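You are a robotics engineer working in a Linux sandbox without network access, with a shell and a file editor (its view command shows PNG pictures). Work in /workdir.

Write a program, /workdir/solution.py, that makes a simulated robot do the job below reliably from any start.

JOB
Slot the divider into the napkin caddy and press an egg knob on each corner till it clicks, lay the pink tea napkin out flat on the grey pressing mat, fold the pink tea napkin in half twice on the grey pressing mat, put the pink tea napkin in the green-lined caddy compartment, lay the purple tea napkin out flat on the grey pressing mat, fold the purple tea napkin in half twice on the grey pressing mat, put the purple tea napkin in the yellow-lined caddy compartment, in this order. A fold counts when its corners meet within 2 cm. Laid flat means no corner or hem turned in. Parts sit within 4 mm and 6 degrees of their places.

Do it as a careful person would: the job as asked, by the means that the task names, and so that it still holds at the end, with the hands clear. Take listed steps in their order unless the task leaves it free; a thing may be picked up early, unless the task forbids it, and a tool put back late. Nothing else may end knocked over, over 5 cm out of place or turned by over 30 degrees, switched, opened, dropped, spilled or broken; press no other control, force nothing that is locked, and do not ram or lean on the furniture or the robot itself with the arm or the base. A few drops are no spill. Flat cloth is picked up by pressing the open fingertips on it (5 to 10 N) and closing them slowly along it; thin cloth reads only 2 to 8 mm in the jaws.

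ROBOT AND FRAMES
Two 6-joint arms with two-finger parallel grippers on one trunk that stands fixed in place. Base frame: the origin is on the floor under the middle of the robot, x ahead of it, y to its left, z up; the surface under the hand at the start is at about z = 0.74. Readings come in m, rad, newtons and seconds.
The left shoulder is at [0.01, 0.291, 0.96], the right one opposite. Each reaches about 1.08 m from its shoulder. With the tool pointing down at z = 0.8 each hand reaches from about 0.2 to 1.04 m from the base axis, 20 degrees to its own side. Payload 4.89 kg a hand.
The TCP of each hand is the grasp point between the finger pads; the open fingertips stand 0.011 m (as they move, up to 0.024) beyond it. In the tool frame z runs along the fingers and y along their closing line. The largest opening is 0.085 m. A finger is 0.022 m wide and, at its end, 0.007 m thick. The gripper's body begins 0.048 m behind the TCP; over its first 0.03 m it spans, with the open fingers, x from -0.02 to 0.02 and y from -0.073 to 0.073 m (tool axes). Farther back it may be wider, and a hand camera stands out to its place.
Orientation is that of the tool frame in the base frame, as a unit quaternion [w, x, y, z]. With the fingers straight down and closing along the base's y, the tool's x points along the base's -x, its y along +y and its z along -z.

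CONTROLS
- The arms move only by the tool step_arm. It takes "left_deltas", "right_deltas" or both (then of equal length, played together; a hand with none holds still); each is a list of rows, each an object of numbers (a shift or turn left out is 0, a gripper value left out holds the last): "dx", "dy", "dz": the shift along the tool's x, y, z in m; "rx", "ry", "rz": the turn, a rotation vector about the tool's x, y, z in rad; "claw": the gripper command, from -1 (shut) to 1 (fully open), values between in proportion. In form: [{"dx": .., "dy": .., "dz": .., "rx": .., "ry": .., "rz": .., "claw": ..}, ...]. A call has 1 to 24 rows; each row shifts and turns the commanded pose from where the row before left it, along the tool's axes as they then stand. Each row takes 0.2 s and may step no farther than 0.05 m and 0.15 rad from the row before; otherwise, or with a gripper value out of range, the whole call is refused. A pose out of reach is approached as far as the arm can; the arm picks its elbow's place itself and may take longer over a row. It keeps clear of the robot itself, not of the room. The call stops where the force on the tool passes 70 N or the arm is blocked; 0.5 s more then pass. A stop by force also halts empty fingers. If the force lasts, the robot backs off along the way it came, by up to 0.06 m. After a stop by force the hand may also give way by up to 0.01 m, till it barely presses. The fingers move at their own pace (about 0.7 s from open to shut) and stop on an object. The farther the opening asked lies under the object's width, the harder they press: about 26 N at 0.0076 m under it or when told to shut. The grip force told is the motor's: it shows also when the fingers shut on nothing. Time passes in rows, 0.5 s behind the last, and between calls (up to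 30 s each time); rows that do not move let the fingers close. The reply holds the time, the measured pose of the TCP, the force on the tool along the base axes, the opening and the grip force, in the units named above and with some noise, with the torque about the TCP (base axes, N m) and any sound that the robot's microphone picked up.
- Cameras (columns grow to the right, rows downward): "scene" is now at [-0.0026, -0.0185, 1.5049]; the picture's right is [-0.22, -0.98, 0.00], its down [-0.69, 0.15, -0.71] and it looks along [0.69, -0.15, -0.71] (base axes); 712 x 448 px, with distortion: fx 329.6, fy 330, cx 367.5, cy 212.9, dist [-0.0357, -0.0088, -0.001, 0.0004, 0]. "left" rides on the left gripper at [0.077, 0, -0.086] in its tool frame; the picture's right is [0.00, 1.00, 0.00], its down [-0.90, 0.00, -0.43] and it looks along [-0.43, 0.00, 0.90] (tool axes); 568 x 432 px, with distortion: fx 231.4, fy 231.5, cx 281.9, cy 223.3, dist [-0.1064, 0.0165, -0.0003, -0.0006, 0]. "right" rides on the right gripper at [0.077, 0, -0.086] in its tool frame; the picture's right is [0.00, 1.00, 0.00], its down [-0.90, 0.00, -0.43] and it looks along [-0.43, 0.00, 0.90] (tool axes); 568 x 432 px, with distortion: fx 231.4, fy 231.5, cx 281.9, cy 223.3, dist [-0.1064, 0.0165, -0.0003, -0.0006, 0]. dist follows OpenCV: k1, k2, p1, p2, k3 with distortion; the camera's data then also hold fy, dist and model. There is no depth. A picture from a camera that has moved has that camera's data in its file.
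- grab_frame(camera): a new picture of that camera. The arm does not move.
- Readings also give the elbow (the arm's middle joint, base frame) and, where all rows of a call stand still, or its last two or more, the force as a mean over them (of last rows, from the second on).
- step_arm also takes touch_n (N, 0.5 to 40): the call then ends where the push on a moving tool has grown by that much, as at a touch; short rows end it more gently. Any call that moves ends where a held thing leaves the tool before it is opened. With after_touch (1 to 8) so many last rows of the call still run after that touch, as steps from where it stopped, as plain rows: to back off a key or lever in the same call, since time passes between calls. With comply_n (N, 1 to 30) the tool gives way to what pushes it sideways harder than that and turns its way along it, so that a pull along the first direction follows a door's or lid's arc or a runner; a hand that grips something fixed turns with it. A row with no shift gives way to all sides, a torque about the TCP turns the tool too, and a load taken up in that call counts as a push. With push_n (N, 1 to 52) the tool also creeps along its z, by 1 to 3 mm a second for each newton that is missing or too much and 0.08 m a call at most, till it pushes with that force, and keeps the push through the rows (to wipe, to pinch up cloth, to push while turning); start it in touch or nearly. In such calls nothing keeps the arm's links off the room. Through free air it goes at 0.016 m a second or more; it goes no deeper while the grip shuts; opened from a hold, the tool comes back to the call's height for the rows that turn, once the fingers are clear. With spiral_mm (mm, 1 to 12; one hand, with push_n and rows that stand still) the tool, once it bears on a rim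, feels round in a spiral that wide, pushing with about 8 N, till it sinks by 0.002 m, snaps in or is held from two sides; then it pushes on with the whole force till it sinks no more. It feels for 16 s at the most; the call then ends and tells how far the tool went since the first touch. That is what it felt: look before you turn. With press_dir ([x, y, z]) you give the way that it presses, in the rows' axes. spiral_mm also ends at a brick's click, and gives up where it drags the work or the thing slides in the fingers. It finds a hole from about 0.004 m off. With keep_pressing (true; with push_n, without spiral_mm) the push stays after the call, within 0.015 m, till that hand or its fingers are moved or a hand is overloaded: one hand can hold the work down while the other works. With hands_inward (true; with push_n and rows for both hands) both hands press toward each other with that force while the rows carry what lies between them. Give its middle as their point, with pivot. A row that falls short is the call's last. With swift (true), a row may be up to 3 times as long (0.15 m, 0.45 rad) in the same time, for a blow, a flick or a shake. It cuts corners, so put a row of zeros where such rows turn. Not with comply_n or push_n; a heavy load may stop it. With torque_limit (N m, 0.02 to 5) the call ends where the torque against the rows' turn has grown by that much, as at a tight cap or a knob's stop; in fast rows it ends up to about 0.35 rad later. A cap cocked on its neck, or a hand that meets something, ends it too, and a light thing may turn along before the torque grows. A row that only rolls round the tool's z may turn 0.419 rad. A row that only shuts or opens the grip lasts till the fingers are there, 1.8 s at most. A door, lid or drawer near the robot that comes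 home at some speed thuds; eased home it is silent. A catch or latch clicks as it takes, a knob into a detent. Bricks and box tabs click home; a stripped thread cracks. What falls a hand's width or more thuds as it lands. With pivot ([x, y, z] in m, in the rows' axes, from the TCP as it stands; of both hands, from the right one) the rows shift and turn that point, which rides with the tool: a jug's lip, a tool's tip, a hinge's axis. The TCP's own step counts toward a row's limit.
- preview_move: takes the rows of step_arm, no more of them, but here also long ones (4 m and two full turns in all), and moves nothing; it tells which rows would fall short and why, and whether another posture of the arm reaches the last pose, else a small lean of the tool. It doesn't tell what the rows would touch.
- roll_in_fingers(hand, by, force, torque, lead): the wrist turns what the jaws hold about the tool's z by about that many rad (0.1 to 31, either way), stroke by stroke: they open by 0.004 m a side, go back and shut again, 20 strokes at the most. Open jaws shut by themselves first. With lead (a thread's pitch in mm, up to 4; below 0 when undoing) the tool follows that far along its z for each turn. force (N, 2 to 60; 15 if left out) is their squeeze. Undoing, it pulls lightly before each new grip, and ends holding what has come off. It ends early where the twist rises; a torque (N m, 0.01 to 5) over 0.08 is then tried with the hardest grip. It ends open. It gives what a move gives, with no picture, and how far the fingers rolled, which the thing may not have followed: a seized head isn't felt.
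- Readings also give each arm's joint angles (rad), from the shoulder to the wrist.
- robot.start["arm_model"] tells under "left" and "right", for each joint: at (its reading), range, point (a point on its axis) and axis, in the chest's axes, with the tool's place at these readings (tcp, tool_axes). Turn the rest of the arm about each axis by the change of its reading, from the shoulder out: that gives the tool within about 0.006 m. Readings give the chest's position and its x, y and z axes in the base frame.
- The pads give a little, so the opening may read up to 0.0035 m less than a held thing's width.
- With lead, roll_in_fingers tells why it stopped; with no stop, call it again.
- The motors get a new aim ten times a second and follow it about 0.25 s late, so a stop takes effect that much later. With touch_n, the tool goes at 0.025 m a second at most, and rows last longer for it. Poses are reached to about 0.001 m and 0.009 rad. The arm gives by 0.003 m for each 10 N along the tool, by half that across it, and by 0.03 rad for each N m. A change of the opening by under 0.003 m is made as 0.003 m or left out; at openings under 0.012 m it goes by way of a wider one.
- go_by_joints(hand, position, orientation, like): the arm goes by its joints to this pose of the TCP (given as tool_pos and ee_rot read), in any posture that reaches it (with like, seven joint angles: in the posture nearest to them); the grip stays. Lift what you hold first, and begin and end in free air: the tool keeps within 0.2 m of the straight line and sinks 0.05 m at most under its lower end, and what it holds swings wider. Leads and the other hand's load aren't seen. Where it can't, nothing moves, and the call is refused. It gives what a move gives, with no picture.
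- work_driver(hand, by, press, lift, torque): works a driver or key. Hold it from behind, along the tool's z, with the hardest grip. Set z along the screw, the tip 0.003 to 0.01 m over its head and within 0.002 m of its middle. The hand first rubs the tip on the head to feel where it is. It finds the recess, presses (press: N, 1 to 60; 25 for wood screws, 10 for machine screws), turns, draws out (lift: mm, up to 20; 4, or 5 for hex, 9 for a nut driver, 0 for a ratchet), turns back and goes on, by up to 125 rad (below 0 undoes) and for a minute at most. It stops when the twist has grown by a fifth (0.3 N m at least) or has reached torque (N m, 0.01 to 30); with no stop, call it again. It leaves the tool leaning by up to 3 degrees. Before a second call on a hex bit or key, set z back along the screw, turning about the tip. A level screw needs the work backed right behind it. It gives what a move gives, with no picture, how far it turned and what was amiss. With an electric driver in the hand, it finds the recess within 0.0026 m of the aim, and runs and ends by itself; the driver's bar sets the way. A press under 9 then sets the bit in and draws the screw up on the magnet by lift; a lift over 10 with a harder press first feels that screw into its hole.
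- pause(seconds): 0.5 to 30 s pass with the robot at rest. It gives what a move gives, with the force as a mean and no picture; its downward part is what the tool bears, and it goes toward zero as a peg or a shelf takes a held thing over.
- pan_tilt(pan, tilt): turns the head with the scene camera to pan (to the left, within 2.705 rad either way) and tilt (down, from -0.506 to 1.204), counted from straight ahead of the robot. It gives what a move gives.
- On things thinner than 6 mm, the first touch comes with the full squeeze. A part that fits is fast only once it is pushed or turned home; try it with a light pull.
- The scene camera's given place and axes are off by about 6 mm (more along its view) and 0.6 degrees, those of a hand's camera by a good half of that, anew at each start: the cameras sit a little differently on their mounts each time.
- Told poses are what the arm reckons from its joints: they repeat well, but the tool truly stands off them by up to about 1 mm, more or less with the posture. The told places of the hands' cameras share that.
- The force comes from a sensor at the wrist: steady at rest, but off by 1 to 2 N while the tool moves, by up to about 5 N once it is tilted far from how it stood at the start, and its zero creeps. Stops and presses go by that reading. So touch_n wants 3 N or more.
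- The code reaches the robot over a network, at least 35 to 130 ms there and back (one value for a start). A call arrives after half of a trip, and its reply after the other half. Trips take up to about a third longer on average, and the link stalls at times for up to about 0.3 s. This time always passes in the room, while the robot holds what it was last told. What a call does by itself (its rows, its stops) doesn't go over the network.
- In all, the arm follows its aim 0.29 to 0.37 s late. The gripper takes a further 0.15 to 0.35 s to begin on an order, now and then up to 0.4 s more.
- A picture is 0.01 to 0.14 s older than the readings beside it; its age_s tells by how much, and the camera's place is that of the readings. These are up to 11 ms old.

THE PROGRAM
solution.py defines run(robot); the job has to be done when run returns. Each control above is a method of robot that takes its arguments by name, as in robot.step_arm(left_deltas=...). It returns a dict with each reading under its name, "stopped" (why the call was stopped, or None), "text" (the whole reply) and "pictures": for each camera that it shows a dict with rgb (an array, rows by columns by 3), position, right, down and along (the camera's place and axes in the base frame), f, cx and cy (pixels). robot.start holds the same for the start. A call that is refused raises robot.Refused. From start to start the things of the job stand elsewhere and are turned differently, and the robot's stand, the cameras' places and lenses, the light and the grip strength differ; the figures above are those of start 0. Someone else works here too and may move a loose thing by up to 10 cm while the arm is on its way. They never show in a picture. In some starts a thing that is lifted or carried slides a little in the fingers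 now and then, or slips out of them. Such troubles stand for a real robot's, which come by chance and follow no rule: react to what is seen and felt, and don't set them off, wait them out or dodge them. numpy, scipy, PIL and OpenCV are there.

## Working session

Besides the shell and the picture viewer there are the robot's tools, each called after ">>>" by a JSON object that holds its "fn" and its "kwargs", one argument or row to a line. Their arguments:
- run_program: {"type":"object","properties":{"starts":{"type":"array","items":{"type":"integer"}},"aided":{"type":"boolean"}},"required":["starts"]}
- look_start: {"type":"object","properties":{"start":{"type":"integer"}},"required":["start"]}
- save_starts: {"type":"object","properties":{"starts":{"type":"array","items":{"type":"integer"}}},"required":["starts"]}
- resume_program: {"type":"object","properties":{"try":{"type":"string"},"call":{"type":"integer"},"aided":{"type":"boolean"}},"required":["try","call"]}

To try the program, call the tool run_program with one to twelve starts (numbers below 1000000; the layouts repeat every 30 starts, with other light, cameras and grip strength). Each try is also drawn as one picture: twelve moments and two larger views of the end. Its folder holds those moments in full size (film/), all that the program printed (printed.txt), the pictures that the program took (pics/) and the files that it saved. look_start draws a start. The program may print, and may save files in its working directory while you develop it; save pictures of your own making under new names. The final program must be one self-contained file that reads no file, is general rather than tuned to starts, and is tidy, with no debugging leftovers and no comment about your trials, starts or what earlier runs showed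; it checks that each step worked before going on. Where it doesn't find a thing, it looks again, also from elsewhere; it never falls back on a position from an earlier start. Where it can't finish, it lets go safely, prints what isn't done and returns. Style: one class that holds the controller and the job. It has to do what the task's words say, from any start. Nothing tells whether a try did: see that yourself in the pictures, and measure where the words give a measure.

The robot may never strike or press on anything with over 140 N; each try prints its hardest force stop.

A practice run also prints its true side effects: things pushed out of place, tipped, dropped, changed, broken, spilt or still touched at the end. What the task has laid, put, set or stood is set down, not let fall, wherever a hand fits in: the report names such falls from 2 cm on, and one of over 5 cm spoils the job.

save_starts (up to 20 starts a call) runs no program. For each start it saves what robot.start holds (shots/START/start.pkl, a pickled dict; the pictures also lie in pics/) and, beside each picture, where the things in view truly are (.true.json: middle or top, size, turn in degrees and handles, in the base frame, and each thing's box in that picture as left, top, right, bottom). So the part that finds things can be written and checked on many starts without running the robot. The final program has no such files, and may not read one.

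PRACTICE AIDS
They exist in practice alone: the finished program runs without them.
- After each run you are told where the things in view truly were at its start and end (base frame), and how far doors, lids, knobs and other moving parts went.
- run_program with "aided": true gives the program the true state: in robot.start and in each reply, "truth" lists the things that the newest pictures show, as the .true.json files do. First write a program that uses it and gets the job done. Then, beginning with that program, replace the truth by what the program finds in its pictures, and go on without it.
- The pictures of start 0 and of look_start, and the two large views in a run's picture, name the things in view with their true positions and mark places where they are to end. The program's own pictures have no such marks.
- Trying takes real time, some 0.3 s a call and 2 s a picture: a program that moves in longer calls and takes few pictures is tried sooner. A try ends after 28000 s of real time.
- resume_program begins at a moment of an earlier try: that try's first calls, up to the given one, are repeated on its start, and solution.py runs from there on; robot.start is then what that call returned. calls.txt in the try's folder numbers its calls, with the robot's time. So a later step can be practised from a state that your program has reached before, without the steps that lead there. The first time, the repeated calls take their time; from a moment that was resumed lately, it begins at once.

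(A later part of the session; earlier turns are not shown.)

```bash
cd /workdir && cat src/00_head.py src/10_motion.py src/20_camera.py
```

```text
"""Assemble the napkin caddy, then flatten, fold and stow two tea napkins.

A hand's pose is (x, y, z, yaw, lean, roll): yaw turns the downward tool about
the vertical, lean tips the fingers away from the camera's side, and roll tips
them along their closing line. A frame is (x, y, yaw) on the table.
"""
from collections import namedtuple
from functools import partial
from itertools import chain

import cv2
import numpy as np
from scipy.optimize import least_squares
from scipy.spatial.transform import Rotation

HANDS = ("left", "right")
SIDE = {"left": 1.0, "right": -1.0}
SQUARE = np.array([[1.0, 1], [1, -1], [-1, -1], [-1, 1]])

# Arm and gripper geometry (m).
SHOULDER = (0.06, 0.42, 0.96)
ARM_SPAN, ARM_OFFSET, WRIST_LINK = 0.809, 0.134, 0.1
PALM, FLANGE, TOOL_LENGTH = 0.08, 0.14, 0.242  # behind the TCP
WRIST_GAP = 0.112  # the least distance between the axes of the two hands and wrists
WALL_GAPS = (0.05, 0.058, 0.072)  # from the wall to the camera, the flange and the wrist
HAND_CAMERA = np.array([0.077, 0.0, -0.086])
MOUNT_WEIGHTS = (300, 300, 200, 400, 400, 400)  # how firmly a camera is taken to sit as it is told to
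JAW, FINGER_HALF, FINGER_THICK = 0.085, 0.011, 0.007
OPEN_TIP, TIP = 0.011, 0.0245  # the fingertips beyond the TCP, open and shut
FINGER_LINK, FINGER_INSET = 0.05715, 0.0935  # a finger swings on this link, shut at this share of it inward

# The things of the job (m).
TABLE_Z, MAT_Z, MAT_HALF = 0.740, 0.745, 0.19
RIM_Z, LINING_Z, PEG_Z = 0.773, 0.748, 0.7765
CADDY_HALF = (0.206, 0.098)
PEG = (0.196, 0.085)
COMPARTMENT = 0.096
DIVIDER_HALF, DIVIDER_THICK, DIVIDER_Z, DIVIDER_TOP = 0.098, 0.010, 0.772, 0.797
SLOT_RISE = 0.007  # from the mat up to the slots' floor
EGG_Z, EGG_RISE = 0.760, 0.028  # an egg's middle on the mat, and from there up to a peg
EGG_HOLD = 0.015  # the TCP above a held egg's middle
NAPKIN = 0.297
STITCH = 0.0072  # from a hem to its line of stitches
LEDGE = 0.007  # how far the lower layer is to show beyond the upper one at the corners of the first fold
MIDDLE_LEDGE = 0.011  # the same midway, where it is pinched for the second fold

# How the jaws work on cloth, along a normal through a point: their first and last opening, the inner
# finger's place (None if both fingers move alike), how much lower the outer one stands, and the push.
Stroke = namedtuple("Stroke", "first last anchor step force")
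HEAP_PLOUGH = Stroke(0.040, 0.0, -0.034, 0.0022, 10.0)
HEM_PLOUGH = Stroke(0.036, 0.0, -0.030, 0.0014, 10.0)
SPINE_PLOUGH = Stroke(0.050, 0.0, -0.038, 0.0030, 10.0)
PINCH = Stroke(0.044, 0.0, None, 0.0, 8.0)
NUDGE = Stroke(0.0, 0.0, None, 0.0, 4.0)
LEAST_OPENING = 0.0125  # under which the jaws do not move in small steps
CREST_TILT = 0.45  # lays a fold's pinched crest over as it is set down
# How the left and the right hand may lean away from each other, the best first.
LEANS = ((0, 0), (0.15, 0.15), (0.27, 0.27), (0.36, 0.36), (0.1, 0.45), (0.45, 0.1),
         (-0.15, 0), (0, -0.15), (-0.3, 0), (0, -0.3))

# Colours as (tint, warmth) against the mat's grey: least and most of each.
COLOURS = {
    "wood": ((-0.32, -0.07), (0.22, 0.70)),
    "grey": ((-0.12, 0.12), (-0.25, 0.18)),
    "green": ((-1.30, -0.45), (-0.20, 0.50)),
    "yellow": ((-1.50, -0.42), (0.62, 2.00)),
    "brown": ((-0.10, 0.25), (0.36, 1.30)),
    "blue": ((-0.40, 0.08), (-1.30, -0.32)),
}


class Job:
    """The controller and the job."""

    class Stuck(Exception):
        """A step cannot be finished."""

    def __init__(self, robot):
        self.robot = robot
        self.reading = robot.start
        self.aim, self.pose = {}, {}
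        for hand in HANDS:
            self.pose[hand] = np.zeros(6)
            self.resync(hand)
        self.mount = {camera: np.zeros(6) for camera in ("scene",) + HANDS}
        self.grey = {camera: np.array([0.05, 0.15]) for camera in self.mount}
        self.heard = set()
        self.table = self.mat = self.caddy = self.napkin_place = None

    # ------------------------------------------------------------ geometry

    @staticmethod
    def wrap(angle, period=2 * np.pi):
        return (angle + period / 2) % period - period / 2

    @staticmethod
    def heading(angle):
        return np.array([np.cos(angle), np.sin(angle)])

    @staticmethod
    def bearing(vector):
        return float(np.arctan2(vector[1], vector[0]))

    @staticmethod
    def unit(vector):
        return vector / max(np.linalg.norm(vector), 1e-9)

    @staticmethod
    def across(vector):
        return np.array([-vector[1], vector[0]])

    @staticmethod
    def rotation(yaw, lean, roll=0.0):
        return Rotation.from_euler("ZXY", [yaw, roll, np.pi - lean])

    @staticmethod
    def posed(place, z, yaw, lean=0.0, roll=0.0):
        return np.array([place[0], place[1], z, yaw, lean, roll])

    @staticmethod
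    def raised(pose, dz):
        return pose + [0, 0, dz, 0, 0, 0]

    def placed(self, frame, points):
        """Points given in a frame (x, y, yaw) on the table, in the base frame."""
        points = np.array(points, float)
        along = self.heading(frame[2])
        points[..., :2] = frame[:2] + points[..., :1] * along + points[..., 1:2] * self.across(along)
        return points

    def offsets_in(self, frame, place):
        """How far a place lies from a frame's middle along either of its axes."""
        return np.abs(self.placed(frame * [0, 0, -1], np.asarray(place)[..., :2] - frame[:2]))

    def outward(self, hand, point):
        """Bearing of the arm's plane when the hand stands over a point."""
        offset = np.asarray(point[:2]) - [SHOULDER[0], SIDE[hand] * SHOULDER[1]]
        return self.bearing(offset) + SIDE[hand] * np.arcsin(min(ARM_OFFSET / np.linalg.norm(offset), 1.0))

    def skeleton(self, hand, pose):
        """Where the camera, the flange and the wrist's three joints are in a pose."""
        rotation = self.rotation(*pose[3:])
        camera, flange, wrist = pose[:3] + rotation.apply([HAND_CAMERA, [0, 0, -FLANGE], [0, 0, -TOOL_LENGTH]])
        normal = np.append(self.across(self.heading(self.outward(hand, wrist))), 0.0)
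        bend = wrist - WRIST_LINK * self.unit(np.cross(flange - wrist, normal))
        return np.array([camera, flange, wrist, bend, bend + SIDE[hand] * ARM_OFFSET * normal])

    def reachable(self, hand, pose):
        """Whether the arm can take a pose and stays clear of the wall behind the table."""
        joints = self.skeleton(hand, pose)
        if self.table is not None and np.max(joints[:3, 0] + WALL_GAPS) > self.table[:, 0].max():
            return False
        span = np.linalg.norm(joints[-1] - np.array(SHOULDER) * [1, SIDE[hand], 1])
        return span < ARM_SPAN and abs(pose[3] - self.outward(hand, joints[2])) < 2.9

    def apart(self, poses):
        """Whether the two wrists keep clear of each other in these poses."""
        if len(poses) < 2:
            return True
        cores = []
        for hand, pose in poses.items():
            joints = self.skeleton(hand, pose)
            joints[1] = pose[:3] + (joints[1] - pose[:3]) * PALM / FLANGE
            cores.append(np.vstack([joints[:1], *np.linspace(joints[1:-1], joints[2:], 6)]))
        return np.linalg.norm(cores[0][:, None] - cores[1], axis=2).min() > WRIST_GAP

    def within_reach(self, hand, pose):
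        """The pose, drawn toward the shoulder as far as it needs."""
        pose = np.array(pose, float)
        for _ in range(25):
            pose[3] = np.clip(pose[3], *(self.outward(hand, self.skeleton(hand, pose)[2]) + [-2.88, 2.88]))
            if self.reachable(hand, pose):
                break
            pose[:2] -= 0.01 * self.heading(self.outward(hand, pose))
        return pose

    # -------------------------------------------------------------- motion

    def measured(self, hand):
        w, x, y, z = self.reading[hand + "_ee_rot"]
        return np.array(self.reading[hand + "_tool_pos"]), Rotation.from_quat([x, y, z, w])

    def height(self, hand):
        return self.reading[hand + "_tool_pos"][2]

    def opening(self, hand):
        return self.reading[hand + "_opening"]

    def resync(self, hand):
        """Take the commanded pose to be the measured one."""
        position, rotation = self.aim[hand] = self.measured(hand)
        closing, tool = rotation.apply([[0, 1.0, 0], [0, 0, 1.0]])
        yaw = self.bearing(closing) - np.pi / 2
        yaw = self.pose[hand][3] + self.wrap(yaw - self.pose[hand][3])
        roll = np.arcsin(closing[2])
        lean = np.arctan2(tool[:2] @ self.heading(yaw), -tool[2] / np.cos(roll))
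        self.pose[hand] = np.array([*position, yaw, lean, roll])

    def move(self, paths, jaws=None, step=0.048, rest=0, **options):
        """Take each hand through its poses, in step with the other, with one opening of the jaws
        for all of them or one for each; True if all rows ran."""
        paths = {hand: np.vstack([self.pose[hand], path]) for hand, path in paths.items()}
        legs = np.array([np.diff(path, axis=0) for path in paths.values()])
        counts = np.maximum(np.linalg.norm(legs[..., :3], axis=2) / step,
                            np.linalg.norm(legs[..., 3:], axis=2) / 0.135).max(axis=0)
        counts = np.maximum(np.ceil(counts - 1e-6), 1).astype(int)
        stations = {}
        for hand, path in paths.items():
            parts = [np.linspace(a, b, n + 1)[1:] for a, b, n in zip(path, path[1:], counts)]
            stations[hand] = np.vstack(parts + [path[-1]] * rest)
        counts[-1] += rest
        widths = np.repeat(np.broadcast_to(jaws, len(counts)), counts)
        for part in (slice(first, first + 24) for first in range(0, counts.sum(), 24)):
            if not self.play({hand: rows[part] for hand, rows in stations.items()}, widths[part], options):
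                return False
        return True

    def rows(self, start, poses):
        """The rows that lead a tool from a position and rotation through poses."""
        rows = []
        for pose in poses:
            (position, rotation), start = start, (pose[:3], self.rotation(*pose[3:]))
            shift = rotation.inv().apply(pose[:3] - position)
            turn = (rotation.inv() * start[1]).as_rotvec()
            rows.append(dict(zip(("dx", "dy", "dz", "rx", "ry", "rz"), map(float, [*shift, *turn]))))
        return rows

    def play(self, stations, widths, options):
        """One step_arm call with a row for each station."""
        deltas = {}
        grips = [{} if width is None else {"claw": float(np.clip(2 * width / JAW - 1, -1, 1))} for width in widths]
        for hand, poses in stations.items():
            deltas[hand + "_deltas"] = [dict(row, **grip) for row, grip in zip(self.rows(self.aim[hand], poses), grips)]
            self.pose[hand] = np.array(poses[-1])
            self.aim[hand] = (poses[-1][:3], self.rotation(*poses[-1][3:]))
        self.reading = self.robot.step_arm(**deltas, **options)
        self.heard.update(sound for sound in ("snap",) if sound in self.reading["text"])
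        whole = not self.reading["stopped"] and "out of reach" not in self.reading["text"]
        for hand in stations:
            astray = np.linalg.norm(self.measured(hand)[0] - self.aim[hand][0]) > 0.004
            free = np.linalg.norm(self.reading[hand + "_ft_force"]) < 5.0
            if not whole or (astray and free):
                self.resync(hand)
        return whole

    def arrive(self, hand, pose, jaws=None):
        """Go to a pose and take out what the readings show to be left over."""
        pose = np.array(pose, float)
        self.move({hand: [pose]}, jaws, rest=1)
        for _ in range(3):
            position, rotation = self.measured(hand)
            turn = (rotation.inv() * self.rotation(*pose[3:])).magnitude()
            if np.linalg.norm(position[:2] - pose[:2]) < 0.0005 and turn < 0.007:
                break
            self.aim[hand] = ((position + pose[:3]) / 2, rotation)
            self.move({hand: [pose]}, rest=1)

    def shifted(self, hand, dz):
        return self.raised(self.pose[hand], dz)

    def set_jaws(self, hands, width):
        self.move({hand: [self.pose[hand]] for hand in hands}, width)

    def routes(self, goals, clearance):
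        """Ways to poses over a height that clears everything on the table. Two hands that are to
        work close together take their attitudes first and then close in."""
        apart = goals["left"][:2] - goals["right"][:2] if len(goals) > 1 else np.ones(2)
        paths = {}
        for hand, goal in goals.items():
            start, over = self.pose[hand].copy(), np.array(goal, float)
            start[2], over[2] = max(start[2], clearance), max(over[2], clearance)
            wide = over + SIDE[hand] * np.append(0.05 * self.unit(apart) + [0, 0.12], np.zeros(4))
            stops = (start, wide, over) if np.linalg.norm(apart) < 0.35 else (start, over)
            paths[hand] = [self.within_reach(hand, stop) for stop in stops] + [goal]
        return paths

    def travel(self, goals, jaws=None, clearance=0.90):
        return self.move(self.routes(goals, clearance), jaws, rest=1)

    def parking(self, hand):
        return self.posed((0.46, SIDE[hand] * 0.56), 1.08, 0.0)

    def park(self, hands=HANDS):
        away = {hand: self.parking(hand) for hand in hands
                if np.linalg.norm(self.pose[hand] - self.parking(hand)) > 0.02}
        if away:
            self.travel(away)

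    # ------------------------------------------------------------- cameras

    def shoot(self, camera):
        picture = dict(self.robot.grab_frame(camera=camera)["pictures"][camera], name=camera)
        if camera in HANDS:
            picture.update(jaws=self.opening(camera), tool=self.measured(camera))
        return picture

    def viewpoint(self, hand, target, height, yaw):
        """A pose from which the hand's camera sees a point clear of the fingers."""
        for back in np.arange(0.0, 0.5, 0.01):
            offset = back * self.heading(self.outward(hand, target))
            lean = np.arctan2(offset @ self.heading(yaw), height) - 0.14
            lens = np.append(np.asarray(target[:2]) - offset, MAT_Z + height)
            pose = np.array([*(lens - self.rotation(yaw, lean).apply(HAND_CAMERA)), yaw, lean, 0.0])
            if self.reachable(hand, pose):
                break
        return pose

    def look(self, hand, target, height, yaw):
        empty = self.reading[hand + "_gripper_force"] < 1.0
        self.travel({hand: self.viewpoint(hand, target, height, yaw)}, JAW if empty else None, 0.86)
        return self.shoot(hand)

    def lens(self, picture):
        """The camera's place and axes (rows: right, down, along), with its mount's error taken out."""
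        axes = np.array([picture["right"], picture["down"], picture["along"]])
        error = self.mount[picture["name"]]
        return picture["position"] + error[:3] @ axes, Rotation.from_rotvec(error[3:]).as_matrix() @ axes

    def project(self, picture, points):
        """Pixels of points in the base frame; those outside the lens's field get (-1, -1)."""
        position, axes = self.lens(picture)
        local = (np.asarray(points) - position) @ axes.T
        x, y = (local[..., i] / np.maximum(local[..., 2], 1e-3) for i in (0, 1))
        k1, k2, p1, p2, k3 = picture["dist"]
        r2 = x * x + y * y
        gain = 1 + r2 * (k1 + r2 * (k2 + r2 * k3))
        u = picture["f"] * (x * gain + 2 * p1 * x * y + p2 * (r2 + 2 * x * x)) + picture["cx"]
        v = picture["fy"] * (y * gain + 2 * p2 * x * y + p1 * (r2 + 2 * y * y)) + picture["cy"]
        return np.where((r2 < 3.2)[..., None], np.stack([u, v], axis=-1), -1.0)

    def rays(self, picture, pixels):
        matrix = np.array([[picture["f"], 0, picture["cx"]], [0, picture["fy"], picture["cy"]], [0, 0, 1.0]])
        flat = cv2.undistortPointsIter(np.reshape(pixels, (-1, 1, 2)).astype(float), matrix,
                                       np.asarray(picture["dist"], float), None, None,
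                                       (cv2.TERM_CRITERIA_COUNT, 30, 0))[:, 0]
        return np.column_stack([flat, np.ones(len(flat))]) @ self.lens(picture)[1]

    def on_plane(self, picture, pixels, z):
        """Where the rays of pixels meet the level z."""
        position, rays = self.lens(picture)[0], self.rays(picture, pixels)
        return (position + rays * ((z - position[2]) / rays[:, 2:]))[:, :2].reshape(np.shape(pixels))

    def sample(self, picture, points):
        """The picture's colours at points of the base frame, and which of them are in view."""
        pixels = self.project(picture, points).astype(np.float32)
        u, v = pixels[..., 0], pixels[..., 1]
        rows, columns = picture["rgb"].shape[:2]
        seen = (u > 1) & (u < columns - 2) & (v > 1) & (v < rows - 2)
        if picture["name"] in HANDS:
            aside, below = np.abs(u - picture["cx"]), v - picture["cy"]
            gap = 1700 * picture["jaws"] / 2 - 8
            seen &= (below < np.maximum(8, 0.75 * (aside - gap - 45))) | ((aside < gap) & (below < 120))
        return cv2.remap(picture["rgb"].astype(np.float32), u, v, cv2.INTER_LINEAR), seen

    def chroma(self, picture, rgb):
        """Tint (green to magenta) and warmth (blue to orange), which shade leaves alone."""
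        red, green, blue = np.moveaxis(np.log(rgb + 4.0), -1, 0)
        return np.stack([red + blue - 2 * green, red - blue], axis=-1) - self.grey[picture["name"]]

    def overhead(self, picture, centre, half, z, cell):
        """The picture redrawn as a map of the level z: rows run along y, columns along x."""
        steps = np.arange(-round(half / cell), round(half / cell) + 1) * cell
        x, y = np.meshgrid(centre[0] + steps, centre[1] + steps)
        rgb, seen = self.sample(picture, np.stack([x, y, np.full_like(x, z)], axis=-1))
        rgb = cv2.GaussianBlur(rgb, (0, 0), 0.8)
        return dict(rgb=rgb, chroma=self.chroma(picture, rgb), seen=seen, cell=cell,
                    xy=np.stack([x, y], axis=-1))

    @staticmethod
    def coloured(view, colour):
        low, high = np.array(COLOURS[colour]).T
        within = np.all((view["chroma"] > low) & (view["chroma"] < high), axis=-1)
        return within & view["seen"] & (view["rgb"].max(axis=-1) > 45)

    @staticmethod
    def inside(view, polygon, margin=0.0):
        """The part of a map that lies in a polygon, grown or shrunk by a margin."""
        mask = np.zeros(view["seen"].shape, np.uint8)
        corners = [np.round((polygon - view["xy"][0, 0]) / view["cell"]).astype(np.int32)]
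        cv2.fillPoly(mask, corners, 1)
        if margin:
            cv2.polylines(mask, corners, True, int(margin > 0), max(round(2 * abs(margin) / view["cell"]), 1))
        return mask > 0

    @staticmethod
    def blobs(view, mask, least, smooth=0.0):
        """Connected patches of at least that area and thicker than smooth, largest first."""
        size = 2 * int(smooth / view["cell"] / 2) + 1
        kernel = cv2.getStructuringElement(cv2.MORPH_ELLIPSE, (size, size))
        mask = cv2.morphologyEx(mask.astype(np.uint8), cv2.MORPH_OPEN, kernel)
        count, labels, stats, _ = cv2.connectedComponentsWithStats(mask)
        areas = stats[:, cv2.CC_STAT_AREA] * view["cell"] ** 2
        return [labels == i for i in sorted(range(1, count), key=lambda i: -areas[i]) if areas[i] >= least]

    @staticmethod
    def hull(points):
        return cv2.convexHull(np.asarray(points, np.float32))[:, 0].astype(float)

    @staticmethod
    def box(points):
        """Middle, half sides (the longer first) and bearing of the smallest box round points."""
        centre, size, angle = cv2.minAreaRect(np.asarray(points, np.float32))
        return np.array(centre), np.sort(size)[::-1] / 2, np.radians(angle + 90 * (size[0] < size[1]))

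    # ------------------------------------------------- fitting to outlines

    @staticmethod
    def rectangle(centre, half, low, high, weights):
        """Edges of a rectangle: ends, outward normal, the level that shows from outside and from
        inside, and the mix of red, green and blue that rises outward across them."""
        edges = []
        for normal in np.array([[1.0, 0], [0, 1], [-1, 0], [0, -1]]):
            middle, run = centre + normal * half, normal[::-1] * np.maximum(np.array(half) - 0.015, 0.003)
            edges.append((middle - run, middle + run, normal, low, high, np.array(weights, float)))
        return edges

    def edge_marks(self, picture, frame, edges, reach):
        """Pixels at which the picture shows the edges of a thing that stands near frame."""
        steps = np.linspace(-reach, reach, 41)
        eye = self.lens(picture)[0][:2] - frame[:2]
        eye = np.array([eye @ self.heading(frame[2]), eye @ self.across(self.heading(frame[2]))])
        marks = []
        for start, end, normal, outer, inner, weights in edges:
            z = outer if (eye - start) @ normal > 0 else inner
            local = np.linspace(start, end, 30)[:, None] + steps[:, None] * normal
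            points = self.placed(frame, np.concatenate([local, np.full(local.shape[:2] + (1,), z)], axis=-1))
            rgb, seen = self.sample(picture, points)
            profile = cv2.GaussianBlur((rgb @ weights).astype(np.float32), (0, 0), 1.5, sigmaY=0.01)
            slope = np.gradient(profile, axis=1)
            rows, peak = np.arange(len(slope)), slope[:, 3:-3].argmax(axis=1) + 3
            left, top, right = (slope[rows, peak + i] for i in (-1, 0, 1))
            rise = profile[rows, np.minimum(peak + 6, 40)] - profile[rows, np.maximum(peak - 6, 0)]
            good = seen.all(axis=1) & (rise > 12) & (top > left) & (top > right)
            part = 0.5 * (left - right) / np.minimum(left - 2 * top + right, -1e-6)
            found = points[rows, peak] + part[:, None] * (points[rows, peak + 1] - points[rows, peak])
            if good.sum() >= 4:
                marks.append((picture, self.project(picture, found[good]), z, normal, start @ normal))
        return marks

    def finger_marks(self, picture):
        """Pixels at which a hand's picture shows the inner edges of its two open fingertips."""
        position, rotation = picture["tool"]
        ys = np.outer([1, -1], picture["jaws"] / 2 + np.linspace(-0.012, 0.012, 81))
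        points = position + rotation.apply(np.column_stack([0 * ys.ravel(), ys.ravel(), 0 * ys.ravel() + OPEN_TIP]))
        light = np.log(self.sample(picture, points.reshape(2, 81, 3))[0].sum(axis=-1) + 12)
        edge = np.gradient(cv2.GaussianBlur(light, (0, 0), 2.0, sigmaY=0.01), axis=1).argmin(axis=1)
        return self.project(picture, points.reshape(2, 81, 3)[[0, 1], edge])

    def off_middle(self, picture, pixels):
        """How far the middle between two pixels, at the fingertips, seems to lie aside of the tool's axis."""
        position, rotation = picture["tool"]
        origin, rays = (rotation.inv().apply(part) for part in (self.lens(picture)[0] - position,
                                                                 self.rays(picture, pixels)))
        return np.mean(origin[1] + rays[:, 1] * (OPEN_TIP - origin[2]) / rays[:, 2])

    def fit(self, pictures, frame, edges, reaches, calibrate=()):
        """Refine a thing's frame, and the mounts of the cameras named, on its edges in pictures.
        Returns the frame and how many marks lie on the edges."""
        def gaps(values):
            for index, camera in enumerate(calibrate):
                self.mount[camera] = values[3 + 6 * index:9 + 6 * index]
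            return 1000 * np.concatenate([(self.on_plane(picture, pixels, z) - values[:2])
                                          @ self.placed(np.array([0, 0, values[2]]), normal) - offset
                                          for picture, pixels, z, normal, offset in marks])

        def misses(values):
            off = gaps(values)
            aside = [4000 * self.off_middle(*pair) for pair in fingers]
            return np.concatenate([off / (1 + (off / (50 * reach)) ** 2) ** 0.25, aside,
                                   values[3:] * np.tile(MOUNT_WEIGHTS, len(calibrate)), 10 * (values[:3] - frame)])

        fingers = [(picture, self.finger_marks(picture)) for picture in pictures if calibrate and "tool" in picture]
        values = np.concatenate([frame] + [self.mount[camera] for camera in calibrate])
        for reach in reaches:
            marks = [mark for picture in pictures for mark in self.edge_marks(picture, values[:3], edges, reach)]
            if not marks:
                return frame, 0
            values = least_squares(misses, values, x_scale=0.01).x
        return values[:3], int(np.sum(np.abs(gaps(values)) < 2.0))

    def round_outline(self, picture, centre, z, radii, weights):
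        """Fit an ellipse to the rim of a round thing at the level z, across which a mix of red, green
        and blue falls. Returns its middle, half axes (the longer first) and bearing, or None."""
        steps = np.linspace(*radii, 40)
        rays = self.heading(np.linspace(0, 2 * np.pi, 48, endpoint=False)).T
        for _ in range(3):
            points = centre + rays[:, None] * steps[:, None]
            rgb, _ = self.sample(picture, np.concatenate([points, np.full((48, 40, 1), z)], axis=-1))
            profile = cv2.GaussianBlur((rgb @ weights).astype(np.float32), (0, 0), 1.5, sigmaY=0.7)
            if np.median(profile[:, 0] - profile[:, -1]) < 8:
                return None
            rim = points[np.arange(48), np.gradient(profile, axis=1).argmin(axis=1)]
            for keep in (42, 36, 36):
                middle, size, angle = cv2.fitEllipse((1000 * rim).astype(np.float32))
                local = self.placed(np.array([0, 0, -np.radians(angle)]), 1000 * rim - middle)
                rim = rim[np.argsort(np.abs(np.linalg.norm(2 * local / size, axis=1) - 1))[:keep]]
            if not np.linalg.norm(np.array(middle) / 1000 - centre) < radii[1]:
                return None
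            centre = np.array(middle) / 1000
        return centre, np.sort(size)[::-1] / 2000, np.radians(angle + 90 * (size[0] < size[1]))
```

```bash
cd /workdir && cat src/30_survey.py src/40_assembly.py
```

```text
    # -------------------------------------------------------------- survey

    def mat_edges(self):
        return self.rectangle(np.zeros(2), (MAT_HALF, MAT_HALF), TABLE_Z, MAT_Z, (1, 0, -1))

    def caddy_edges(self):
        edges = self.rectangle(np.zeros(2), CADDY_HALF, TABLE_Z, RIM_Z, (1, 0, -1))
        for sign in (1, -1):
            lining = self.rectangle(np.array([sign * COMPARTMENT, 0]), (0.09, 0.09), RIM_Z, LINING_Z, (0, -1, 1))
            for start, end, normal, outer, inner, weights in lining:
                on_floor = normal[0] == -sign
                edges.append((start, end, normal, inner if on_floor else outer, inner, weights))
        return edges

    def table_view(self, picture, z=MAT_Z, cell=0.003):
        return self.overhead(picture, (0.75, -0.1), 0.95, z, cell)

    def spot_mat(self, picture):
        """The mat's rough frame: a grey square with wood around it."""
        view = self.table_view(picture, cell=0.004)
        grey, wood = (self.coloured(view, colour).astype(np.float32) for colour in ("grey", "wood"))
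        inner, outer = (round(2 * half / view["cell"]) | 1 for half in (MAT_HALF, MAT_HALF + 0.03))
        ring = cv2.blur(wood, (outer, outer)) * outer ** 2 - cv2.blur(wood, (inner, inner)) * inner ** 2
        likeness = cv2.blur(grey, (inner, inner)) ** 2 * ring / (outer ** 2 - inner ** 2)
        best = np.unravel_index(likeness.argmax(), likeness.shape)
        return np.append(view["xy"][best], 0.0) if likeness[best] > 0.25 else None

    def spot_table(self, picture):
        """The corners of the wooden top on which the mat lies."""
        view = self.overhead(picture, self.mat, 0.7, TABLE_Z, 0.002)
        mat = self.inside(view, self.placed(self.mat, MAT_HALF * SQUARE), 0.01)
        top = max(self.blobs(view, self.coloured(view, "wood") | mat, 0.1, 0.02), key=lambda patch: patch[mat].sum())
        xs, ys = (np.ma.masked_where(~top, view["xy"][..., axis]) for axis in (0, 1))
        xs = xs[mat.any(axis=1)]
        near, far, right, left = (np.percentile(ends.compressed(), share) for ends, share in (
            (xs.min(axis=1), 40), (xs.max(axis=1), 30), (ys.min(axis=0), 20), (ys.max(axis=0), 80)))
        return np.array([[far, left], [far, right], [near, right], [near, left]])

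    def on_mat(self, places):
        return self.offsets_in(self.mat, places).max() < MAT_HALF

    def balance(self, picture):
        """Take the camera's colour cast from the mat."""
        view = self.overhead(picture, self.mat, MAT_HALF - 0.02, MAT_Z, 0.005)
        if view["seen"].mean() > 0.3:
            self.grey[picture["name"]] += np.median(view["chroma"][view["seen"]], axis=0)

    def calibrate(self, pictures):
        """Place the mat and correct the cameras' mounts by its edges."""
        self.mat, _ = self.fit(pictures, self.mat, self.mat_edges(), (0.04, 0.025))
        self.mat, marks = self.fit(pictures, self.mat, self.mat_edges(), (0.018, 0.008), tuple(self.mount))
        for picture in {picture["name"]: picture for picture in pictures}.values():
            self.balance(picture)
        return marks > 40 * len(pictures)

    def survey(self):
        self.park()
        pan, tilt = self.reading["head pan, tilt"]
        for turn in (0.0, 0.3, -0.3):
            if turn:
                self.reading = self.robot.pan_tilt(pan=pan + turn, tilt=tilt)
            pictures = [self.shoot("scene")]
            self.mat = self.spot_mat(pictures[0])
            if self.mat is None:
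                continue
            self.table = self.spot_table(pictures[0])
            for hand in HANDS:
                for swing, height in ((1.5, 0.38), (0.0, 0.30), (-1.5, 0.38)):
                    yaw = self.outward(hand, self.mat) - SIDE[hand] * swing
                    pictures.append(self.look(hand, self.mat, height, yaw))
                self.park([hand])
            if self.calibrate(pictures):
                self.table = self.spot_table(pictures[0])
                return
        raise self.Stuck("the pressing mat was not found")

    def spot_caddy(self, picture):
        """The caddy's rough frame, with x toward the green lining, which a napkin may cover."""
        view = self.table_view(picture, LINING_Z + 0.01, 0.004)
        on_table = self.inside(view, self.table)
        green, yellow = (view["xy"][max(self.blobs(view, self.coloured(view, colour) & on_table, 0.006, 0.015),
                                        key=np.sum, default=np.zeros_like(on_table))] for colour in ("green", "yellow"))
        if len(yellow) and self.caddy is not None and len(green) < 0.7 * len(yellow):
            centre, _, bearing = self.box(yellow)
            yaw = self.caddy[2] + self.wrap(bearing - self.caddy[2], np.pi / 2)
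            return np.append(centre + COMPARTMENT * self.heading(yaw), yaw)
        if not (len(green) and len(yellow)):
            return None
        green, yellow = green.mean(axis=0), yellow.mean(axis=0)
        return np.append((green + yellow) / 2, self.bearing(green - yellow))

    def views_of_table(self):
        """Pictures that cover the table between them, taken one by one as they are asked for."""
        self.park()
        yield self.shoot("scene")
        for hand, aside in (("right", 0.0), ("right", -0.36), ("left", 0.34)):
            self.park([other for other in HANDS if other != hand])
            for ahead in (0.0, 0.22):
                target = self.mat[:2] + [ahead, aside]
                yield self.look(hand, target, 0.38, self.outward(hand, target))

    def locate_caddy(self):
        """Measure the caddy's frame from above, wherever it is now; returns the picture."""
        def guesses():
            if self.caddy is not None:
                yield self.caddy
            yield from map(self.spot_caddy, self.views_of_table())

        for guess in guesses():
            for _ in range(0 if guess is None else 2):
                self.park(["left"])
                picture = self.look("right", guess, 0.30, self.wrap(guess[2], np.pi) + np.pi / 2)
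                rough = self.spot_caddy(picture)
                if rough is None:
                    break
                frame, marks = self.fit([picture], rough, self.caddy_edges(), (0.025, 0.01, 0.005))
                if marks > 130 and np.linalg.norm(frame[:2] - guess[:2]) < 0.04:
                    self.caddy = frame
                    return picture
                guess = rough
        raise self.Stuck("the caddy was not found")

    # ------------------------------------------------------------- divider

    def spot_divider(self, picture, near):
        """Rough frame and half width of the brown board nearest to a place in a picture, or None."""
        view = self.table_view(picture, DIVIDER_Z, 0.002)
        brown = self.coloured(view, "brown") & self.inside(view, self.table, -0.015)
        boxes = [self.box(view["xy"][patch]) for patch in self.blobs(view, brown, 0.001, 0.005)]
        boards = [(np.array([*centre, bearing]), half[1]) for centre, half, bearing in boxes
                  if 0.6 < half[0] / DIVIDER_HALF < 1.3 and half[1] < 0.04]
        return min(boards, key=lambda board: np.linalg.norm(board[0][:2] - near[:2]), default=None)

    def centred(self, picture, frame, z):
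        """The divider's frame, slid along its length to where a picture shows both its ends."""
        along, aside = np.meshgrid(np.arange(-280, 281) * 0.0005, (-0.002, 0.0, 0.002))
        rgb, _ = self.sample(picture, self.placed(frame, np.stack([along, aside, np.full_like(along, z)], axis=-1)))
        tone = cv2.GaussianBlur(np.log(rgb.mean(axis=0) + 4), (1, 0), 0, sigmaY=2.0)
        jumps = np.linalg.norm(np.gradient(tone, axis=0), axis=1)
        likely = 1 / (1 + (along[0] / 0.008) ** 2)
        ends = [(jumps[first] * jumps[first + span] * likely[first + span // 2], first + span // 2)
                for span in range(378, 396, 2) for first in range(len(jumps) - span)]
        return np.append(self.placed(frame, [along[0, max(ends)[1]], 0.0]), frame[2])

    def locate_divider(self):
        """The standing divider's frame, from above."""
        edges = self.rectangle(np.zeros(2), (DIVIDER_HALF, DIVIDER_THICK / 2), DIVIDER_Z, DIVIDER_Z, (-1, 1, 0))[1::2]
        for picture in self.views_of_table():
            found = self.spot_divider(picture, self.mat)
            for _ in range(0 if found is None else 3):
                guess = found[0]
                self.park(["left"])
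                picture = self.look("right", guess, 0.24, self.wrap(guess[2] + np.pi / 2, np.pi))
                found = self.spot_divider(picture, guess)
                if found is None:
                    break
                if np.linalg.norm(found[0][:2] - guess[:2]) < 0.015:
                    if found[1] > 0.018:
                        raise self.Stuck("the divider lies on its side")
                    frame, marks = self.fit([picture], self.centred(picture, found[0], DIVIDER_Z), edges, (0.012, 0.008))
                    return self.centred(picture, frame if marks > 40 else found[0], DIVIDER_Z)
        raise self.Stuck("the divider was not found")

    def feel_top(self, frame):
        """The height of the divider's arch, by a touch with the shut fingertips."""
        over = self.posed(frame, DIVIDER_TOP + 0.04 + TIP, self.wrap(frame[2] + np.pi / 2, np.pi))
        self.travel({"right": over}, jaws=0.0, clearance=0.86)
        self.move({"right": [self.shifted("right", -0.07)]}, touch_n=4.0)
        top = self.height("right") - TIP
        self.move({"right": [over]})
        return top

    def divider_in_slots(self, picture):
        view = self.overhead(picture, self.caddy, 0.11, DIVIDER_Z + SLOT_RISE, 0.001)
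        strip = self.placed(self.caddy, [[0.01, 0.09], [-0.01, 0.09], [-0.01, -0.09], [0.01, -0.09]])
        return self.coloured(view, "brown")[self.inside(view, strip)].mean() > 0.15

    def slot_divider(self):
        seat, home = DIVIDER_TOP + SLOT_RISE, False
        for _ in range(6):
            picture = self.locate_caddy()
            if self.divider_in_slots(picture):
                divider, found = self.caddy + [0, 0, np.pi / 2], self.spot_divider(picture, self.caddy)
                if found is not None:
                    divider[:2] += (found[0] - divider)[:2] @ self.heading(divider[2]) * self.heading(divider[2])
                divider = self.centred(picture, divider, DIVIDER_Z + SLOT_RISE)
                top = seat if home else self.feel_top(divider)
                log('in slots', divider - self.caddy, top - seat)
                if abs(top - seat) < 0.003 and np.linalg.norm(divider[:2] - self.caddy[:2]) < 0.003:
                    return
            else:
                divider = self.locate_divider()
                top = DIVIDER_TOP if self.on_mat(divider) else self.feel_top(divider)
            log('divider', divider, top, 'caddy', self.caddy)
            home = top > DIVIDER_Z and self.carry_divider(divider, top)
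        raise self.Stuck("the divider does not sit in its slots")

    def carry_divider(self, divider, top):
        """Take the divider by its arch and push it into the slots; True if it went all the way down."""
        seat = DIVIDER_TOP + SLOT_RISE
        yaw = self.wrap(divider[2] - np.pi / 2, np.pi) + np.pi / 2
        grasp = self.posed(divider, top, yaw)
        self.travel({"right": self.raised(grasp, 0.04)}, jaws=0.032, clearance=0.86)
        self.arrive("right", grasp)
        self.set_jaws(["right"], 0.0)
        over = self.posed(self.caddy, seat + 0.028, yaw + self.wrap(self.caddy[2] + np.pi / 2 - yaw, np.pi))
        home = False
        for aside in (0.0, 0.002, -0.002):
            over[:2] = self.caddy[:2] + aside * self.heading(self.caddy[2])
            held = abs(self.opening("right") - DIVIDER_THICK) < 0.004
            if home or not held or not self.travel({"right": over}, clearance=seat + 0.038):
                break
            self.arrive("right", over)
            self.move({"right": [self.shifted("right", -0.034)]}, touch_n=5.0)
            self.press_down("right", 8.0, rest=4)
            if self.height("right") > seat + 0.015:
                self.press_down("right", 12.0, spiral_mm=4)
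            if self.height("right") > seat + 0.003:
                twists = np.outer([1, 2, 1, 0, -1, -2, -1, 0], [0, 0, 0, 0.02, 0, 0])
                self.move({"right": self.pose["right"] + twists}, push_n=12.0)
            self.press_down("right", 15.0)
            home = self.height("right") < seat + 0.002
            self.resync("right")
        self.let_go("right", 0.032)
        return home

    def let_go(self, hand, width, lift=0.05):
        """Ease off any push, open and rise."""
        self.resync(hand)
        self.set_jaws([hand], width)
        self.move({hand: [self.within_reach(hand, self.shifted(hand, lift))]}, rest=1)

    # ---------------------------------------------------------------- eggs

    def pegs(self):
        return self.placed(self.caddy, [[a * PEG[0], b * PEG[1]] for a in (1, -1) for b in (1, -1)])

    def spot_eggs(self, picture, z=EGG_Z):
        """Rough places of all egg knobs in a picture."""
        view = self.table_view(picture, z, 0.002)
        blueness = (view["rgb"] @ [-1, 0, 1]).astype(np.float32)
        standout = cv2.morphologyEx(blueness, cv2.MORPH_TOPHAT, np.ones((21, 21), np.uint8))
        blue = self.coloured(view, "blue") & (standout > 25) & self.inside(view, self.table, -0.005)
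        return [view["xy"][patch].mean(axis=0) for patch in self.blobs(view, blue, 1.5e-4, 0.006)
                if patch.sum() * view["cell"] ** 2 < 2e-3 and np.median(view["chroma"][patch][:, 0]) < -0.04]

    def egg_outline(self, picture, near, z):
        outline = self.round_outline(picture, np.asarray(near[:2]), z, (0.006, 0.024), (-1, 0, 1))
        return outline if outline and 0.010 < outline[1][1] < 0.0145 else None

    def near_peg(self, picture, egg):
        """Whether an egg seen at that place on the table's level would be on a peg at a peg's level."""
        raised = self.on_plane(picture, self.project(picture, np.append(egg, EGG_Z)), EGG_Z + EGG_RISE)
        return np.linalg.norm(self.pegs() - raised, axis=1).min() < 0.008

    def locate_egg(self):
        """A loose egg's outline from straight above: the one farthest from the robot."""
        def pictures():
            yield self.look("right", self.mat, 0.32, self.outward("right", self.mat))
            yield from self.views_of_table()

        for picture in pictures():
            eggs = [egg for egg in self.spot_eggs(picture) if not self.near_peg(picture, egg)]
            for egg in sorted(eggs, key=lambda egg: egg[0]):
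                for _ in range(2):
                    self.park(["left"])
                    close = self.look("right", egg, 0.17, self.outward("right", egg))
                    seen = [other for other in self.spot_eggs(close) if not self.near_peg(close, other)]
                    nearest = min(seen, key=lambda other: np.linalg.norm(other - egg), default=None)
                    outline = None if nearest is None else self.egg_outline(close, nearest, EGG_Z)
                    if outline is None:
                        break
                    if np.linalg.norm(outline[0] - egg) < 0.015:
                        return outline
                    egg = outline[0]
        raise self.Stuck("no loose egg knob was found")

    def egg_pose(self, centre, z, yaw, lean):
        """The hand's pose with an egg's middle at that place."""
        return self.posed(centre - EGG_HOLD * np.tan(lean) * self.heading(yaw), z + EGG_HOLD, yaw, lean)

    def peg_attitude(self, *places):
        """Yaw (from outward) and the least lean with which the hand can work at all these places."""
        for swing, lean in [(0.0, lean) for lean in (0.0, 0.1, -0.1, 0.2, -0.2, 0.3, -0.3, 0.4)] + \
                           [(2.88, -lean) for lean in np.arange(0.4, 0.95, 0.05)]:
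            if all(self.reachable("right", self.egg_pose(place, z, self.outward("right", place) + swing, lean))
                   for place in places for z in (EGG_Z, EGG_Z + EGG_RISE + 0.015)):
                return swing, lean
        raise self.Stuck("a corner of the caddy is out of reach")

    def held_egg(self, picture):
        """How many rows the held egg's middle is off its place in a picture of the right hand."""
        position, rotation = picture["tool"]
        column, row = np.round(self.project(picture, position + rotation.apply([0, 0, EGG_HOLD]))).astype(int)
        warmth = self.chroma(picture, cv2.GaussianBlur(picture["rgb"], (0, 0), 1.2))[..., 1]
        slope = np.gradient(warmth[row - 48:row + 42, column - 5:column + 6].mean(axis=1))
        return (slope[:45].argmin() + 45 + slope[45:].argmax()) / 2 - 49

    def sight_peg(self, index, swing):
        """Measure a peg's place from above; with the picture."""
        for _ in range(3):
            peg = self.pegs()[index]
            picture = self.look("right", peg, 0.18, self.outward("right", peg) + swing)
            outline = self.round_outline(picture, peg, PEG_Z, (0.001, 0.007), (1, -0.5, -0.8))
            if outline and np.linalg.norm(outline[0] - peg) < 0.004 and 0.002 < outline[1][1] < 0.0045:
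                return outline[0], picture
            self.locate_caddy()
        return self.pegs()[index], picture

    def holds_egg(self):
        return 0.018 < self.opening("right") < 0.034

    def fit_egg(self, index):
        """Fetch an egg and press it on a peg; True if it clicked."""
        centre, half, bearing = self.locate_egg()
        swing, lean = self.peg_attitude(centre, self.pegs()[index])
        grasp = self.egg_pose(centre, EGG_Z, self.outward("right", centre) + swing, lean)
        self.travel({"right": self.raised(grasp, 0.04)}, jaws=0.046, clearance=0.84)
        self.arrive("right", grasp)
        grip = self.measured("right")[1].inv().apply(np.append(centre, EGG_Z) - self.measured("right")[0]) * [1, 0, 1]
        self.set_jaws(["right"], 0.0)
        if not self.holds_egg():
            self.let_go("right", 0.046)
            return False
        peg, picture = self.sight_peg(index, swing)
        log('egg', centre, half, 'grip', grip, 'carried', self.held_egg(picture), 'peg', peg, peg - self.pegs()[index], swing, lean)
        if self.holds_egg() and abs(self.held_egg(picture)) > 5.0:
            self.travel({"right": self.raised(grasp, 0.02)}, clearance=0.84)
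            self.move({"right": [self.shifted("right", -0.022)]}, touch_n=3.0)
            self.let_go("right", 0.046)
            return False
        pose = self.posed(peg, EGG_Z + EGG_RISE + 0.012, self.outward("right", peg) + swing, lean)
        pose[:3] -= self.rotation(*pose[3:]).apply(grip)
        if not (self.holds_egg() and self.travel({"right": pose}, clearance=0.84)):
            return False
        self.arrive("right", pose)
        self.heard.clear()
        self.move({"right": [self.shifted("right", -0.016)]}, touch_n=4.0)
        self.press_down("right", 7.0)
        on_top = self.height("right") > pose[2] - 0.008
        self.press_down("right", 28.0, **({"spiral_mm": 4} if on_top else {}))
        self.let_go("right", 0.046, 0.04)
        for _ in range(2):
            if "snap" not in self.heard and self.egg_on_peg(peg):
                self.thumb(peg, pose[3], lean)
        return "snap" in self.heard

    def press_down(self, hand, force, rest=2, **options):
        down = self.aim[hand][1].inv().apply([0, 0, -1.0])
        self.move({hand: [self.pose[hand]]}, rest=rest, push_n=force, press_dir=down.tolist(), **options)

    def egg_on_peg(self, peg):
        outline = self.egg_outline(self.shoot("right"), peg, EGG_Z + EGG_RISE)
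        return outline is not None and np.linalg.norm(outline[0] - peg) < 0.006

    def thumb(self, peg, yaw, lean):
        """Press a seated egg home from above with the shut fingertips."""
        touch = np.array([-0.009 * np.sign(lean) * (abs(lean) > 0.05), 0, TIP])
        top = np.append(peg, EGG_Z + EGG_RISE + 0.016 + 0.02) - self.rotation(yaw, lean).apply(touch)
        self.set_jaws(["right"], 0.0)
        self.arrive("right", [*top, yaw, lean, 0.0])
        self.move({"right": [self.shifted("right", -0.026)]}, touch_n=4.0)
        self.press_down("right", 32.0, rest=6)
        self.move({"right": [self.within_reach("right", self.shifted("right", 0.05))]}, rest=1)
        self.set_jaws(["right"], 0.046)

    def fit_eggs(self):
        for index in range(4):
            for _ in range(5):
                if self.fit_egg(index):
                    break
                self.locate_caddy()
            else:
                raise self.Stuck("an egg knob did not click on")
```

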